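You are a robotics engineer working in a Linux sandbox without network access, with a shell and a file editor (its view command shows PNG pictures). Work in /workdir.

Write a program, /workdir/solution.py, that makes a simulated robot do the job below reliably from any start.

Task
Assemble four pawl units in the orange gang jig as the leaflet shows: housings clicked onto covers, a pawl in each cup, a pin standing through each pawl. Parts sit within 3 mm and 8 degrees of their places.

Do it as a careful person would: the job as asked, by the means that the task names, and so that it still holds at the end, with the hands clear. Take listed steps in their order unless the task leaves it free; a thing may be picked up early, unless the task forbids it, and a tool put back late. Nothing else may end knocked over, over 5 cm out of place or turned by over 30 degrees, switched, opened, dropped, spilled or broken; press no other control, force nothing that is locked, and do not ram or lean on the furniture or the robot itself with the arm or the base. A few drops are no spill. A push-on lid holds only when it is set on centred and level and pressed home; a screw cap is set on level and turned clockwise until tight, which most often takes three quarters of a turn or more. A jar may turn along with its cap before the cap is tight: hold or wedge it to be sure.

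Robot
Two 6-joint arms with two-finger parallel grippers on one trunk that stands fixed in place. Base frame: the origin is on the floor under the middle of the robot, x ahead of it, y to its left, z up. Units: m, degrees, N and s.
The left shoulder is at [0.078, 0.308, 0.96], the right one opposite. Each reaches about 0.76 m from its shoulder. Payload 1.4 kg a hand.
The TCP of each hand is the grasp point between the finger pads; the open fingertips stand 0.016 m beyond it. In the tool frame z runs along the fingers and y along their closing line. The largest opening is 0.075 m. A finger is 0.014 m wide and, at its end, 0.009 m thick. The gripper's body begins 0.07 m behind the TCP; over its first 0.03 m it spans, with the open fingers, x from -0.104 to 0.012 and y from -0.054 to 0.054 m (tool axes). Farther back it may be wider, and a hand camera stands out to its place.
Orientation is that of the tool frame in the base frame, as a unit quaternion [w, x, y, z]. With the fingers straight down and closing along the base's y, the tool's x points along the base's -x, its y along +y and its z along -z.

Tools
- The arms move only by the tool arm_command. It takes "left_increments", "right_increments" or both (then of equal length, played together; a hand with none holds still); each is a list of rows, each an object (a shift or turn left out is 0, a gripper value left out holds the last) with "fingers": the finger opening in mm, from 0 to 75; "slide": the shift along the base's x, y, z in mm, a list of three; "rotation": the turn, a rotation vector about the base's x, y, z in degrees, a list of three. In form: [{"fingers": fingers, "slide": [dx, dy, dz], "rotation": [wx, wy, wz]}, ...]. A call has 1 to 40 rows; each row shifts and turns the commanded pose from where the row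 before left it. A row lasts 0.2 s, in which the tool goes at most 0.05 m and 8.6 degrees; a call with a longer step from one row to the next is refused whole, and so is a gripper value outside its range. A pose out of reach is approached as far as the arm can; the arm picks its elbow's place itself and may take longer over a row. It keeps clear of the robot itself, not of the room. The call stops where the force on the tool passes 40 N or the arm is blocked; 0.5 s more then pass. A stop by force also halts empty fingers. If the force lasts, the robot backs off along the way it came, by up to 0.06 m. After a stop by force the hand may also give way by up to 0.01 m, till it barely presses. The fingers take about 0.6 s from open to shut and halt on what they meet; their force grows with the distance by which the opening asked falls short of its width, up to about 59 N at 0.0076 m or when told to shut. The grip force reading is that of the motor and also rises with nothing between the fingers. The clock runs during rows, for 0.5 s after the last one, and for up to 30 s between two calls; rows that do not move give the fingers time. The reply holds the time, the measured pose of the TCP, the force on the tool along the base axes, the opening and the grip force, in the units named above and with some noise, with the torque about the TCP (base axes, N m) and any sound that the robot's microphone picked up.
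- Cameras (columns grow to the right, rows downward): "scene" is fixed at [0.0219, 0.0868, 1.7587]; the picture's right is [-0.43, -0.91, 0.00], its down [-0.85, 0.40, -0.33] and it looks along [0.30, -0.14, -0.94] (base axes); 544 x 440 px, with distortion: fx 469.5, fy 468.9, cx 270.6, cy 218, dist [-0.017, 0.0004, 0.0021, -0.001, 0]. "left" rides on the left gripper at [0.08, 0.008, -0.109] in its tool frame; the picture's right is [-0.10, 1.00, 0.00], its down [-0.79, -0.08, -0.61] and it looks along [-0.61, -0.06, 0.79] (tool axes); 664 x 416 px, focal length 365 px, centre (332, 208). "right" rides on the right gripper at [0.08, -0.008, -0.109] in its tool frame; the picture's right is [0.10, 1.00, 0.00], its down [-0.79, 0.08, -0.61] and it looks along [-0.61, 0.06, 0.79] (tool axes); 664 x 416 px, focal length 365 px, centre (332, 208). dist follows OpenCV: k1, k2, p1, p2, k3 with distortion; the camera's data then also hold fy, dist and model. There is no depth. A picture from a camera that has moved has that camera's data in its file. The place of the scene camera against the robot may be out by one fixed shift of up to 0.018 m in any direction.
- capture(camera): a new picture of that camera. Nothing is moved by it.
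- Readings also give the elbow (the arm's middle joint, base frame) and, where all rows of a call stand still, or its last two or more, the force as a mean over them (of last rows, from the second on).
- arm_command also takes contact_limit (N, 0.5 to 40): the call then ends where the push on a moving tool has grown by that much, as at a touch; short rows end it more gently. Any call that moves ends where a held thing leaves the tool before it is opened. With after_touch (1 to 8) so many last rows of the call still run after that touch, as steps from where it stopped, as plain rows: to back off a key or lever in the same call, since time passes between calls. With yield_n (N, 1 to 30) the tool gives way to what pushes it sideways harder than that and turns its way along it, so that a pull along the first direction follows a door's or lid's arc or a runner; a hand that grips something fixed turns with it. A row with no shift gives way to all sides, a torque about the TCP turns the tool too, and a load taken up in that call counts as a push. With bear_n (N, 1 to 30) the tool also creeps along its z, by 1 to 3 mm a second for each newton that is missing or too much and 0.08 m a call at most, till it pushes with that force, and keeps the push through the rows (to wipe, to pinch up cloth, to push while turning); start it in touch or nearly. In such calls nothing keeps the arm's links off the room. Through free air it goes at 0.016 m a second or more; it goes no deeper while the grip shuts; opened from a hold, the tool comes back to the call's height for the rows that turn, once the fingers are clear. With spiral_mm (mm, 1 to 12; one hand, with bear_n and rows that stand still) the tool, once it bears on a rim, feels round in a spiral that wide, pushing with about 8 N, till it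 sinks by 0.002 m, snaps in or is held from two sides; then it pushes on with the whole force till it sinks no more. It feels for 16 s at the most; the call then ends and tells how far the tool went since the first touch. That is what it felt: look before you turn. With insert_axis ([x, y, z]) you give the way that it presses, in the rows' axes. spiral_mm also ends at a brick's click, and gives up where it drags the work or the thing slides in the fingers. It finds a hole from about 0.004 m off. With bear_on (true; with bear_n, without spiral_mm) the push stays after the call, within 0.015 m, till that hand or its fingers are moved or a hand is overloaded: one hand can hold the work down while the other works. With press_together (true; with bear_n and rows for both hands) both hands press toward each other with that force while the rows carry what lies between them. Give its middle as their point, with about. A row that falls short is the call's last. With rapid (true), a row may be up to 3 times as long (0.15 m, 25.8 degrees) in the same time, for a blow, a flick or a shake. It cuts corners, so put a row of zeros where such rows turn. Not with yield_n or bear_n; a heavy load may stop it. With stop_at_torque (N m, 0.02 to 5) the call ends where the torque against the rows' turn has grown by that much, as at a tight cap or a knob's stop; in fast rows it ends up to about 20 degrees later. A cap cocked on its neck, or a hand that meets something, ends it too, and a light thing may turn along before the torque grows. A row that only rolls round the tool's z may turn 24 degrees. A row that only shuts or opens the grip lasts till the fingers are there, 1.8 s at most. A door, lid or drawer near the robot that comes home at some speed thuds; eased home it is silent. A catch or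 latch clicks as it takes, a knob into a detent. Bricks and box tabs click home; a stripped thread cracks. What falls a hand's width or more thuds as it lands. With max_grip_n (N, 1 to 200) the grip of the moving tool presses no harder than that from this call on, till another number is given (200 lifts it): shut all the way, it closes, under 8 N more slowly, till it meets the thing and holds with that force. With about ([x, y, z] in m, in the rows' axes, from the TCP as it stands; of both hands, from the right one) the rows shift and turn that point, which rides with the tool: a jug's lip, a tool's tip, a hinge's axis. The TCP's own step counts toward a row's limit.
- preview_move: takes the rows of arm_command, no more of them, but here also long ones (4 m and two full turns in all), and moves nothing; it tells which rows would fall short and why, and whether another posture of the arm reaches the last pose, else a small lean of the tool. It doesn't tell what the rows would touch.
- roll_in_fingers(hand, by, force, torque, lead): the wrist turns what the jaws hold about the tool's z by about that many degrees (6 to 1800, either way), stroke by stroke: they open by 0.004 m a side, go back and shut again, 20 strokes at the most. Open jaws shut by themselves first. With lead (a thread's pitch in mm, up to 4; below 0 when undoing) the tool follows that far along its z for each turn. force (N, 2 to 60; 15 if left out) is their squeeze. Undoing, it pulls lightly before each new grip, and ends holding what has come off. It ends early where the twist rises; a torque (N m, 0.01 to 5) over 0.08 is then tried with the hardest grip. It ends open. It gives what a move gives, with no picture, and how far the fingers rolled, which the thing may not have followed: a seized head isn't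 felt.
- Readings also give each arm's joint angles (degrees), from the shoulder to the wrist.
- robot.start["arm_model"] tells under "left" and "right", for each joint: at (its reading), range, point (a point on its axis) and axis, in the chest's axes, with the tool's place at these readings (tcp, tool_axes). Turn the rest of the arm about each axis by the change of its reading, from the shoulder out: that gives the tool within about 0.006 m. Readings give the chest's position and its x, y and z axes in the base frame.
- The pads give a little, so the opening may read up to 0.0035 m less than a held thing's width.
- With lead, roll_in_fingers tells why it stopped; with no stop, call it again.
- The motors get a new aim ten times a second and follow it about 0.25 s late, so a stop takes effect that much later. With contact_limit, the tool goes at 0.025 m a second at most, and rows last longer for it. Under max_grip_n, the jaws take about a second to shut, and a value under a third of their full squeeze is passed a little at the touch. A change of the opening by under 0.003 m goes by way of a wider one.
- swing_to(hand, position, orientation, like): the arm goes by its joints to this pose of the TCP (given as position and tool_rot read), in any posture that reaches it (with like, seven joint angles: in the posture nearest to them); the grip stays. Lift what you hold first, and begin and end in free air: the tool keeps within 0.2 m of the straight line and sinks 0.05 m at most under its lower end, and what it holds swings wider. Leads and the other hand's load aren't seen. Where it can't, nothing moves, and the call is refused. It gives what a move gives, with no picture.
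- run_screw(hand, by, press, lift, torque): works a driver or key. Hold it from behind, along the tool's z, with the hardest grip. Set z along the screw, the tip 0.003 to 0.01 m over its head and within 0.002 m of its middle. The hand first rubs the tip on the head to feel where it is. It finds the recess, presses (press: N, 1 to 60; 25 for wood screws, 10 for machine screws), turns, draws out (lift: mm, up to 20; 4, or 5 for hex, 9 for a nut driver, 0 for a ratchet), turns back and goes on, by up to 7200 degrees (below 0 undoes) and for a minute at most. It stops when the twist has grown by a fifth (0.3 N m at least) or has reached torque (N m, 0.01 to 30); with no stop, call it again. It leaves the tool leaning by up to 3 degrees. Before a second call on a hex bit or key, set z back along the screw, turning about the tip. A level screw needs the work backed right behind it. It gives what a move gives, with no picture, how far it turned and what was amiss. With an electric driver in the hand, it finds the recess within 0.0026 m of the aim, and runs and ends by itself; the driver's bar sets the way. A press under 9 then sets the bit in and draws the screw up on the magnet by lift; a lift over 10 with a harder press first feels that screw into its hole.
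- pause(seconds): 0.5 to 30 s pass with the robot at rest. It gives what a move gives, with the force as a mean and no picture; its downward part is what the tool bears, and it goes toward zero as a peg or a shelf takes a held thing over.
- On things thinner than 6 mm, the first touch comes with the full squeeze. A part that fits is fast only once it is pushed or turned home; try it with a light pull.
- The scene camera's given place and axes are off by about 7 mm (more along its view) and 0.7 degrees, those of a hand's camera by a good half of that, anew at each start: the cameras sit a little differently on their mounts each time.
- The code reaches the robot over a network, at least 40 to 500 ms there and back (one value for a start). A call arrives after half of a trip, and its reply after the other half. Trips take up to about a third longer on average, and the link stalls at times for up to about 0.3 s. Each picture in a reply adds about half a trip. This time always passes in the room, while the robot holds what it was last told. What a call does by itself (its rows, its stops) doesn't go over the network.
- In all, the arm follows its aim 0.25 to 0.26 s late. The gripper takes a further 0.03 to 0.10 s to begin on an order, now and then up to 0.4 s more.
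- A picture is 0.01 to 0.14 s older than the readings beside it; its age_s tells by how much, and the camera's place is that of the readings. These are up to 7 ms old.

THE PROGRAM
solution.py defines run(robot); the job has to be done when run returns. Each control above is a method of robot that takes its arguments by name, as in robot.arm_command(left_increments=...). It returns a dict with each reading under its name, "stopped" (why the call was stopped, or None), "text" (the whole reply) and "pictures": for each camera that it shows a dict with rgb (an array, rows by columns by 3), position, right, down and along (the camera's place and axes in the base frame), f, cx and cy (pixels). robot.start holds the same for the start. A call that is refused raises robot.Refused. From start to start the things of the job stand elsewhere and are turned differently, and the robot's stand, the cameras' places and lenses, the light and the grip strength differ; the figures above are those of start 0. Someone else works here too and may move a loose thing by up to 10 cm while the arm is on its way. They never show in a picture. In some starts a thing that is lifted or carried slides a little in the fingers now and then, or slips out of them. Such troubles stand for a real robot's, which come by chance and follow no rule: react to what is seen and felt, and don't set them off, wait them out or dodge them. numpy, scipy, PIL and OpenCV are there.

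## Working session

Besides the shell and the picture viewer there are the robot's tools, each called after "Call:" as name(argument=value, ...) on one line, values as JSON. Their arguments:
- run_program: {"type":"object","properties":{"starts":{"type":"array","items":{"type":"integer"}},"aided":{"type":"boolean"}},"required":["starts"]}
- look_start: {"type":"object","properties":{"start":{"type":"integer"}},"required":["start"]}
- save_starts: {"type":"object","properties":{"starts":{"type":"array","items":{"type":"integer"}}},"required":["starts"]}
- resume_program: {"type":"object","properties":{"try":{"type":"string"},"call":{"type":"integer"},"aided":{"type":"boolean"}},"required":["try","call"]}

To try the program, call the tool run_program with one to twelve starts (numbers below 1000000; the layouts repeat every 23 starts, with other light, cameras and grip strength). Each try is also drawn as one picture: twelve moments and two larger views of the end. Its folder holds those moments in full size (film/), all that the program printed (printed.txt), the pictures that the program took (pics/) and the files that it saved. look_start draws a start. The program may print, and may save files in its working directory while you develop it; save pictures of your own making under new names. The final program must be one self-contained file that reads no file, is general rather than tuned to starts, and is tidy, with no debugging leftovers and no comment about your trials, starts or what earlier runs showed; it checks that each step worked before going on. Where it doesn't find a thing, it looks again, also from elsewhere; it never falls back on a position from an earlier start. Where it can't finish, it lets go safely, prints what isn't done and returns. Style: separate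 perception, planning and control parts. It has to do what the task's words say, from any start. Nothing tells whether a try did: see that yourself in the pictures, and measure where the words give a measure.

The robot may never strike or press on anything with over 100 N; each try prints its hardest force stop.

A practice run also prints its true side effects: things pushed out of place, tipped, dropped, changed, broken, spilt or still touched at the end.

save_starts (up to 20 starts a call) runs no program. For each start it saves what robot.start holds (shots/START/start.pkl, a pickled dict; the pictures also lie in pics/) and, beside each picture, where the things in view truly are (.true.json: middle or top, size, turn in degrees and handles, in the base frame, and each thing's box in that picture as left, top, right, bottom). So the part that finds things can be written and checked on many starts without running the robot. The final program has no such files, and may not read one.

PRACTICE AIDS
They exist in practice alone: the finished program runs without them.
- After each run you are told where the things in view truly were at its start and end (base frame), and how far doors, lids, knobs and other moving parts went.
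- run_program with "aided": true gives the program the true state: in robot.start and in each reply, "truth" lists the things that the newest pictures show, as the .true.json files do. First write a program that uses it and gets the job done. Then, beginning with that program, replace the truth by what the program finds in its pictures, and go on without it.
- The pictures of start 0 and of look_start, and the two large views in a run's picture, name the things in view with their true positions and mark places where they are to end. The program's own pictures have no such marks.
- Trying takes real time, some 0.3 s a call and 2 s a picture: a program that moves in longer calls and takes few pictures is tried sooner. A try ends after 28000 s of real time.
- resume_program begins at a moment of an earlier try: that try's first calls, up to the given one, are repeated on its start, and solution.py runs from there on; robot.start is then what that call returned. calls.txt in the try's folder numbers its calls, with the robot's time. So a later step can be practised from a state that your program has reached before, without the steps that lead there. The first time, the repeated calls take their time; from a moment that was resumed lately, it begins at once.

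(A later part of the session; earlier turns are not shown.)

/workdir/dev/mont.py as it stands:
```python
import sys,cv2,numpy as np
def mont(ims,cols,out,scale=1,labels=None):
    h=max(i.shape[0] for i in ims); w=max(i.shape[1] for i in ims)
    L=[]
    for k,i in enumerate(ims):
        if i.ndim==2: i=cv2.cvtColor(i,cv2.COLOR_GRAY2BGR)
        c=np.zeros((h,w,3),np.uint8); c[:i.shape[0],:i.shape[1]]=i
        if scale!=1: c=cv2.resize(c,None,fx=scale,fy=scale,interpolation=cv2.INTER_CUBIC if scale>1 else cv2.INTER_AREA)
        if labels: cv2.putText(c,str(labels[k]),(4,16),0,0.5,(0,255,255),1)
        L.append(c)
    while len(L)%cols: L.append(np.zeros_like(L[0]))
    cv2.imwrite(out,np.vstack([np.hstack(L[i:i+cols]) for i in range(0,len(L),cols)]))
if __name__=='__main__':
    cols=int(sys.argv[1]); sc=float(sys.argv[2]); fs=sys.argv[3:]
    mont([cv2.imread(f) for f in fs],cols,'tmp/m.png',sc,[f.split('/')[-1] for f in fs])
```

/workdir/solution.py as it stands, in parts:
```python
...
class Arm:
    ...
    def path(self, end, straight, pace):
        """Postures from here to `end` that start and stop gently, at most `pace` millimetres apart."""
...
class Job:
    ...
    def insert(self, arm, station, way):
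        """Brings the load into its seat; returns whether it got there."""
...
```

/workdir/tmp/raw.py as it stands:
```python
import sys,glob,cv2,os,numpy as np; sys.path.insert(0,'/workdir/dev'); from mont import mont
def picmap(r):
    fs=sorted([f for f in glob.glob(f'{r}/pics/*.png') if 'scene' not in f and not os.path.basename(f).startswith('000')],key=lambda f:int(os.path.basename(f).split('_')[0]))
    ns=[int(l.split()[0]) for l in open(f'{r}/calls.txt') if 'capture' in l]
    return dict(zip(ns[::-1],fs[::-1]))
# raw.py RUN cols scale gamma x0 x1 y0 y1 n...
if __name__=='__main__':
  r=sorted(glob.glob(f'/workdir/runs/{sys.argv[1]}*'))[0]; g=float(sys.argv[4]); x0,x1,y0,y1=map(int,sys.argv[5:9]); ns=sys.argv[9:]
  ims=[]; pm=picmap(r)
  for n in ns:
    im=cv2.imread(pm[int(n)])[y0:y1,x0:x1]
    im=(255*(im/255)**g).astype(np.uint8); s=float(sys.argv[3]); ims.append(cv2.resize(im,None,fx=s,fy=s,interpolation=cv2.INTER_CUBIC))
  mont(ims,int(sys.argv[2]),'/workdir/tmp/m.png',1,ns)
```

Call:
run_program(starts=[128,129,130,131,132,134])

```text
start 128: the program ran to its end; ended at 1567 s after 922 calls; force stops 0; side effects: none; picture: runs/048_start128/film.png
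truly, at the start (base frame, m): small cover middle [0.259, -0.18, 0.75], turned 2.0 degrees; hub pawl middle [0.495, 0.254, 0.761], turned -90.0 degrees; small cover middle [0.481, -0.405, 0.75], turned 175.0 degrees; hub pawl middle [0.496, 0.21, 0.761], turned -50.0 degrees; small cover middle [0.477, -0.081, 0.75], turned -53.0 degrees; hub pawl middle [0.497, 0.168, 0.761], turned -10.0 degrees; small cover middle [0.314, -0.316, 0.75], turned -155.0 degrees; hub pawl middle [0.501, 0.113, 0.755], turned 23.0 degrees; small housing middle [0.328, 0.192, 0.757], turned 174.0 degrees; small housing middle [0.27, 0.353, 0.757], turned -41.0 degrees; small housing middle [0.63, 0.272, 0.757], turned -78.0 degrees; small housing middle [0.414, 0.379, 0.757], turned 115.0 degrees
truly, at the end (base frame, m): small cover middle [0.4, 0.02, 0.767], turned -2.0 degrees; hub pawl middle [0.264, -0.063, 0.791], turned 1.0 degrees; pivot pin middle [0.366, -0.064, 0.793], turned 149.0 degrees; small cover middle [0.296, 0.02, 0.767], turned 1.0 degrees; hub pawl middle [0.368, -0.064, 0.791], turned 1.0 degrees; pivot pin middle [0.262, 0.036, 0.793], turned -89.0 degrees; small cover middle [0.399, -0.08, 0.767], turned 1.0 degrees; hub pawl middle [0.369, 0.037, 0.791], turned -1.0 degrees; pivot pin middle [0.367, 0.037, 0.793], turned -45.0 degrees; small cover middle [0.295, -0.08, 0.767], turned 1.0 degrees; hub pawl middle [0.264, 0.036, 0.791], turned 2.0 degrees; pivot pin middle [0.262, -0.064, 0.793], turned -180.0 degrees; small housing middle [0.395, 0.02, 0.794], turned -1.0 degrees; small housing middle [0.29, -0.08, 0.794], turned 1.0 degrees; small housing middle [0.394, -0.08, 0.794], turned 1.0 degrees; small housing middle [0.291, 0.02, 0.794], turned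 2.0 degrees

start 129: the program ran to its end; ended at 2284 s after 1274 calls; force stops 0; side effects: none; picture: runs/048_start129/film.png
truly, at the start (base frame, m): small cover middle [0.434, -0.409, 0.75], turned 8.0 degrees; hub pawl middle [0.557, 0.305, 0.753], turned -94.0 degrees; pivot pin middle [0.545, -0.134, 0.76], turned -90.0 degrees; small cover middle [0.321, -0.245, 0.75], turned -92.0 degrees; hub pawl middle [0.546, 0.26, 0.761], turned -50.0 degrees; pivot pin middle [0.545, -0.178, 0.76], turned -90.0 degrees; small cover middle [0.433, -0.167, 0.75], turned -43.0 degrees; hub pawl middle [0.547, 0.218, 0.761], turned -10.0 degrees; pivot pin middle [0.545, -0.222, 0.76], turned -90.0 degrees; small cover middle [0.696, -0.283, 0.75], turned 5.0 degrees; hub pawl middle [0.557, 0.156, 0.753], turned 58.0 degrees; pivot pin middle [0.545, -0.266, 0.76], turned -90.0 degrees; small housing middle [0.336, 0.242, 0.757], turned -150.0 degrees; small housing middle [0.459, 0.237, 0.757], turned 174.0 degrees; small housing middle [0.324, 0.363, 0.757], turned -178.0 degrees; small housing middle [0.45, 0.399, 0.757], turned 140.0 degrees
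truly, at the end (base frame, m): small cover middle [0.345, 0.07, 0.767], turned 1.0 degrees; hub pawl middle [0.314, 0.087, 0.791], turned 1.0 degrees; pivot pin middle [0.416, -0.014, 0.793], turned -9.0 degrees; small cover middle [0.346, -0.03, 0.767], turned 3.0 degrees; hub pawl middle [0.418, -0.014, 0.791], turned 2.0 degrees; small cover middle [0.449, -0.03, 0.767], turned 2.0 degrees; hub pawl middle [0.418, 0.086, 0.791], turned 2.0 degrees; pivot pin middle [0.312, 0.087, 0.793], turned -134.0 degrees; small cover middle [0.449, 0.07, 0.767], turned 2.0 degrees; hub pawl middle [0.314, -0.015, 0.791], turned 3.0 degrees; pivot pin middle [0.416, 0.086, 0.793], turned 16.0 degrees; small housing middle [0.341, -0.03, 0.794], turned 3.0 degrees; small housing middle [0.444, 0.07, 0.794], turned 2.0 degrees; small housing middle [0.34, 0.07, 0.794], turned 1.0 degrees; small housing middle [0.444, -0.03, 0.794], turned 2.0 degrees
Trouble: a pawl is not where it was.
Trouble: no pawl can be picked up.

start 130: the program ran to its end; ended at 1583 s after 929 calls; force stops 0; side effects: none; picture: runs/048_start130/film.png
truly, at the start (base frame, m): small cover middle [0.334, -0.097, 0.75], turned 111.0 degrees; hub pawl middle [0.531, 0.353, 0.753], turned -88.0 degrees; small cover middle [0.342, -0.254, 0.75], turned -62.0 degrees; hub pawl middle [0.546, 0.31, 0.761], turned -50.0 degrees; pivot pin middle [0.545, -0.128, 0.76], turned -90.0 degrees; small cover middle [0.531, 0.017, 0.75], turned -176.0 degrees; hub pawl middle [0.547, 0.268, 0.761], turned -10.0 degrees; small cover middle [0.458, -0.353, 0.75], turned -136.0 degrees; hub pawl middle [0.555, 0.216, 0.755], turned 41.0 degrees; pivot pin middle [0.545, -0.216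, 0.76], turned -90.0 degrees; small housing middle [0.332, 0.264, 0.757], turned -178.0 degrees; small housing middle [0.372, 0.451, 0.757], turned -118.0 degrees; small housing middle [0.453, 0.222, 0.757], turned 107.0 degrees; small housing middle [0.661, 0.338, 0.757], turned -8.0 degrees; leaflet middle [0.704, -0.032, 0.873], turned -95.0 degrees
truly, at the end (base frame, m): small cover middle [0.45, 0.02, 0.767], turned 0.0 degrees; hub pawl middle [0.419, 0.037, 0.791], turned 0.0 degrees; pivot pin middle [0.417, 0.037, 0.793], turned -89.0 degrees; small cover middle [0.346, 0.12, 0.767], turned 1.0 degrees; hub pawl middle [0.419, 0.138, 0.791], turned -3.0 degrees; small cover middle [0.346, 0.02, 0.767], turned 2.0 degrees; hub pawl middle [0.315, 0.136, 0.791], turned 1.0 degrees; pivot pin middle [0.313, 0.137, 0.793], turned -119.0 degrees; small cover middle [0.45, 0.12, 0.767], turned -2.0 degrees; hub pawl middle [0.314, 0.036, 0.791], turned 2.0 degrees; pivot pin middle [0.417, 0.138, 0.793], turned -61.0 degrees; small housing middle [0.445, 0.02, 0.794], turned 0.0 degrees; small housing middle [0.341, 0.12, 0.794], turned 1.0 degrees; small housing middle [0.444, 0.12, 0.794], turned -3.0 degrees; small housing middle [0.341, 0.02, 0.794], turned 2.0 degrees

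start 131: the program ran to its end; ended at 1473 s after 806 calls; force stops 0; side effects: none; picture: runs/048_start131/film.png
truly, at the start (base frame, m): small cover middle [0.422, -0.474, 0.75], turned 18.0 degrees; hub pawl middle [0.545, 0.254, 0.761], turned -90.0 degrees; pivot pin middle [0.545, -0.184, 0.76], turned -90.0 degrees; small cover middle [0.348, -0.369, 0.75], turned -93.0 degrees; hub pawl middle [0.546, 0.21, 0.761], turned -50.0 degrees; pivot pin middle [0.545, -0.228, 0.76], turned -90.0 degrees; small cover middle [0.383, -0.263, 0.75], turned -24.0 degrees; hub pawl middle [0.557, 0.174, 0.753], turned 1.0 degrees; pivot pin middle [0.545, -0.272, 0.76], turned -90.0 degrees; small cover middle [0.702, -0.295, 0.75], turned 92.0 degrees; hub pawl middle [0.558, 0.118, 0.753], turned 45.0 degrees; pivot pin middle [0.545, -0.316, 0.76], turned -90.0 degrees; small housing middle [0.346, 0.152, 0.757], turned -9.0 degrees; small housing middle [0.307, 0.295, 0.757], turned -22.0 degrees; small housing middle [0.469, 0.128, 0.757], turned 146.0 degrees; small housing middle [0.429, 0.318, 0.757], turned 172.0 degrees
truly, at the end (base frame, m): small cover middle [0.346, 0.02, 0.767], turned 1.0 degrees; hub pawl middle [0.314, 0.037, 0.791], turned 1.0 degrees; pivot pin middle [0.312, -0.064, 0.793], turned 1.0 degrees; small cover middle [0.45, 0.02, 0.767], turned 1.0 degrees; hub pawl middle [0.418, -0.064, 0.791], turned 1.0 degrees; pivot pin middle [0.416, -0.064, 0.793], turned -60.0 degrees; small cover middle [0.45, -0.08, 0.767], turned 1.0 degrees; hub pawl middle [0.418, 0.036, 0.791], turned -5.0 degrees; pivot pin middle [0.312, 0.037, 0.793], turned -75.0 degrees; small cover middle [0.345, -0.08, 0.767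], turned 2.0 degrees; pivot pin middle [0.417, 0.036, 0.793], turned -74.0 degrees; small housing middle [0.34, -0.08, 0.794], turned 1.0 degrees; small housing middle [0.444, 0.02, 0.794], turned 1.0 degrees; small housing middle [0.34, 0.02, 0.794], turned 1.0 degrees; small housing middle [0.445, -0.08, 0.794], turned 1.0 degrees

start 132: the program ran to its end; ended at 1726 s after 1055 calls; force stops 0; side effects: none; picture: runs/048_start132/film.png
truly, at the start (base frame, m): small cover middle [0.316, -0.159, 0.75], turned 14.0 degrees; hub pawl middle [0.53, 0.342, 0.753], turned -68.0 degrees; pivot pin middle [0.545, -0.084, 0.76], turned -90.0 degrees; small cover middle [0.442, -0.287, 0.75], turned -39.0 degrees; hub pawl middle [0.546, 0.31, 0.761], turned -50.0 degrees; pivot pin middle [0.545, -0.128, 0.76], turned -90.0 degrees; small cover middle [0.436, -0.145, 0.75], turned 20.0 degrees; hub pawl middle [0.547, 0.268, 0.761], turned -8.0 degrees; pivot pin middle [0.545, -0.172, 0.76], turned -90.0 degrees; small cover middle [0.633, -0.236, 0.75], turned -152.0 degrees; hub pawl middle [0.546, 0.212, 0.753], turned 26.0 degrees; pivot pin middle [0.545, -0.216, 0.76], turned -90.0 degrees; small housing middle [0.334, 0.245, 0.757], turned 37.0 degrees; small housing middle [0.572, 0.066, 0.757], turned -168.0 degrees; small housing middle [0.326, 0.42, 0.757], turned -160.0 degrees; small housing middle [0.446, 0.396, 0.757], turned 44.0 degrees
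truly, at the end (base frame, m): small cover middle [0.345, 0.02, 0.767], turned 2.0 degrees; hub pawl middle [0.418, 0.037, 0.791], turned 1.0 degrees; pivot pin middle [0.416, 0.036, 0.793], turned -84.0 degrees; small cover middle [0.345, 0.12, 0.767], turned 3.0 degrees; hub pawl middle [0.313, 0.035, 0.791], turned 5.0 degrees; small cover middle [0.45, 0.02, 0.767], turned 0.0 degrees; hub pawl middle [0.314, 0.136, 0.791], turned 3.0 degrees; pivot pin middle [0.312, 0.136, 0.793], turned -14.0 degrees; small cover middle [0.45, 0.12, 0.767], turned 1.0 degrees; hub pawl middle [0.418, 0.136, 0.791], turned 1.0 degrees; pivot pin middle [0.416, 0.137, 0.793], turned -167.0 degrees; small housing middle [0.445, 0.12, 0.794], turned 1.0 degrees; small housing middle [0.34, 0.12, 0.794], turned 3.0 degrees; small housing middle [0.444, 0.02, 0.794], turned 1.0 degrees; small housing middle [0.34, 0.02, 0.794], turned 2.0 degrees
Trouble: a pin does not sit well.
Trouble: the fingers did not get hold of a pin.

start 134: the program ran to its end; ended at 1368 s after 889 calls; force stops 0; side effects: none; picture: runs/048_start134/film.png
truly, at the start (base frame, m): small cover middle [0.29, -0.119, 0.75], turned -33.0 degrees; hub pawl middle [0.556, 0.346, 0.753], turned -94.0 degrees; small cover middle [0.359, -0.29, 0.75], turned -100.0 degrees; hub pawl middle [0.531, 0.298, 0.752], turned -39.0 degrees; small cover middle [0.422, -0.152, 0.75], turned -42.0 degrees; hub pawl middle [0.547, 0.268, 0.761], turned -10.0 degrees; small cover middle [0.558, 0.028, 0.75], turned 31.0 degrees; hub pawl middle [0.548, 0.211, 0.753], turned 32.0 degrees; small housing middle [0.331, 0.247, 0.757], turned -14.0 degrees; small housing middle [0.314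, 0.362, 0.757], turned -107.0 degrees; small housing middle [0.447, 0.26, 0.757], turned 17.0 degrees; small housing middle [0.43, 0.434, 0.757], turned -97.0 degrees
truly, at the end (base frame, m): small cover middle [0.346, 0.019, 0.767], turned -1.0 degrees; hub pawl middle [0.315, 0.037, 0.791], turned -1.0 degrees; pivot pin middle [0.417, 0.038, 0.793], turned -150.0 degrees; small cover middle [0.45, 0.12, 0.767], turned 0.0 degrees; hub pawl middle [0.419, 0.038, 0.791], turned -1.0 degrees; small cover middle [0.346, 0.12, 0.767], turned 1.0 degrees; hub pawl middle [0.419, 0.137, 0.791], turned -1.0 degrees; pivot pin middle [0.313, 0.136, 0.793], turned -60.0 degrees; small cover middle [0.45, 0.02, 0.767], turned -1.0 degrees; hub pawl middle [0.315, 0.136, 0.791], turned 1.0 degrees; pivot pin middle [0.417, 0.137, 0.793], turned -16.0 degrees; small housing middle [0.445, 0.12, 0.794], turned -1.0 degrees; small housing middle [0.445, 0.02, 0.794], turned -1.0 degrees; small housing middle [0.341, 0.02, 0.794], turned -1.0 degrees; small housing middle [0.341, 0.12, 0.794], turned 1.0 degrees
```

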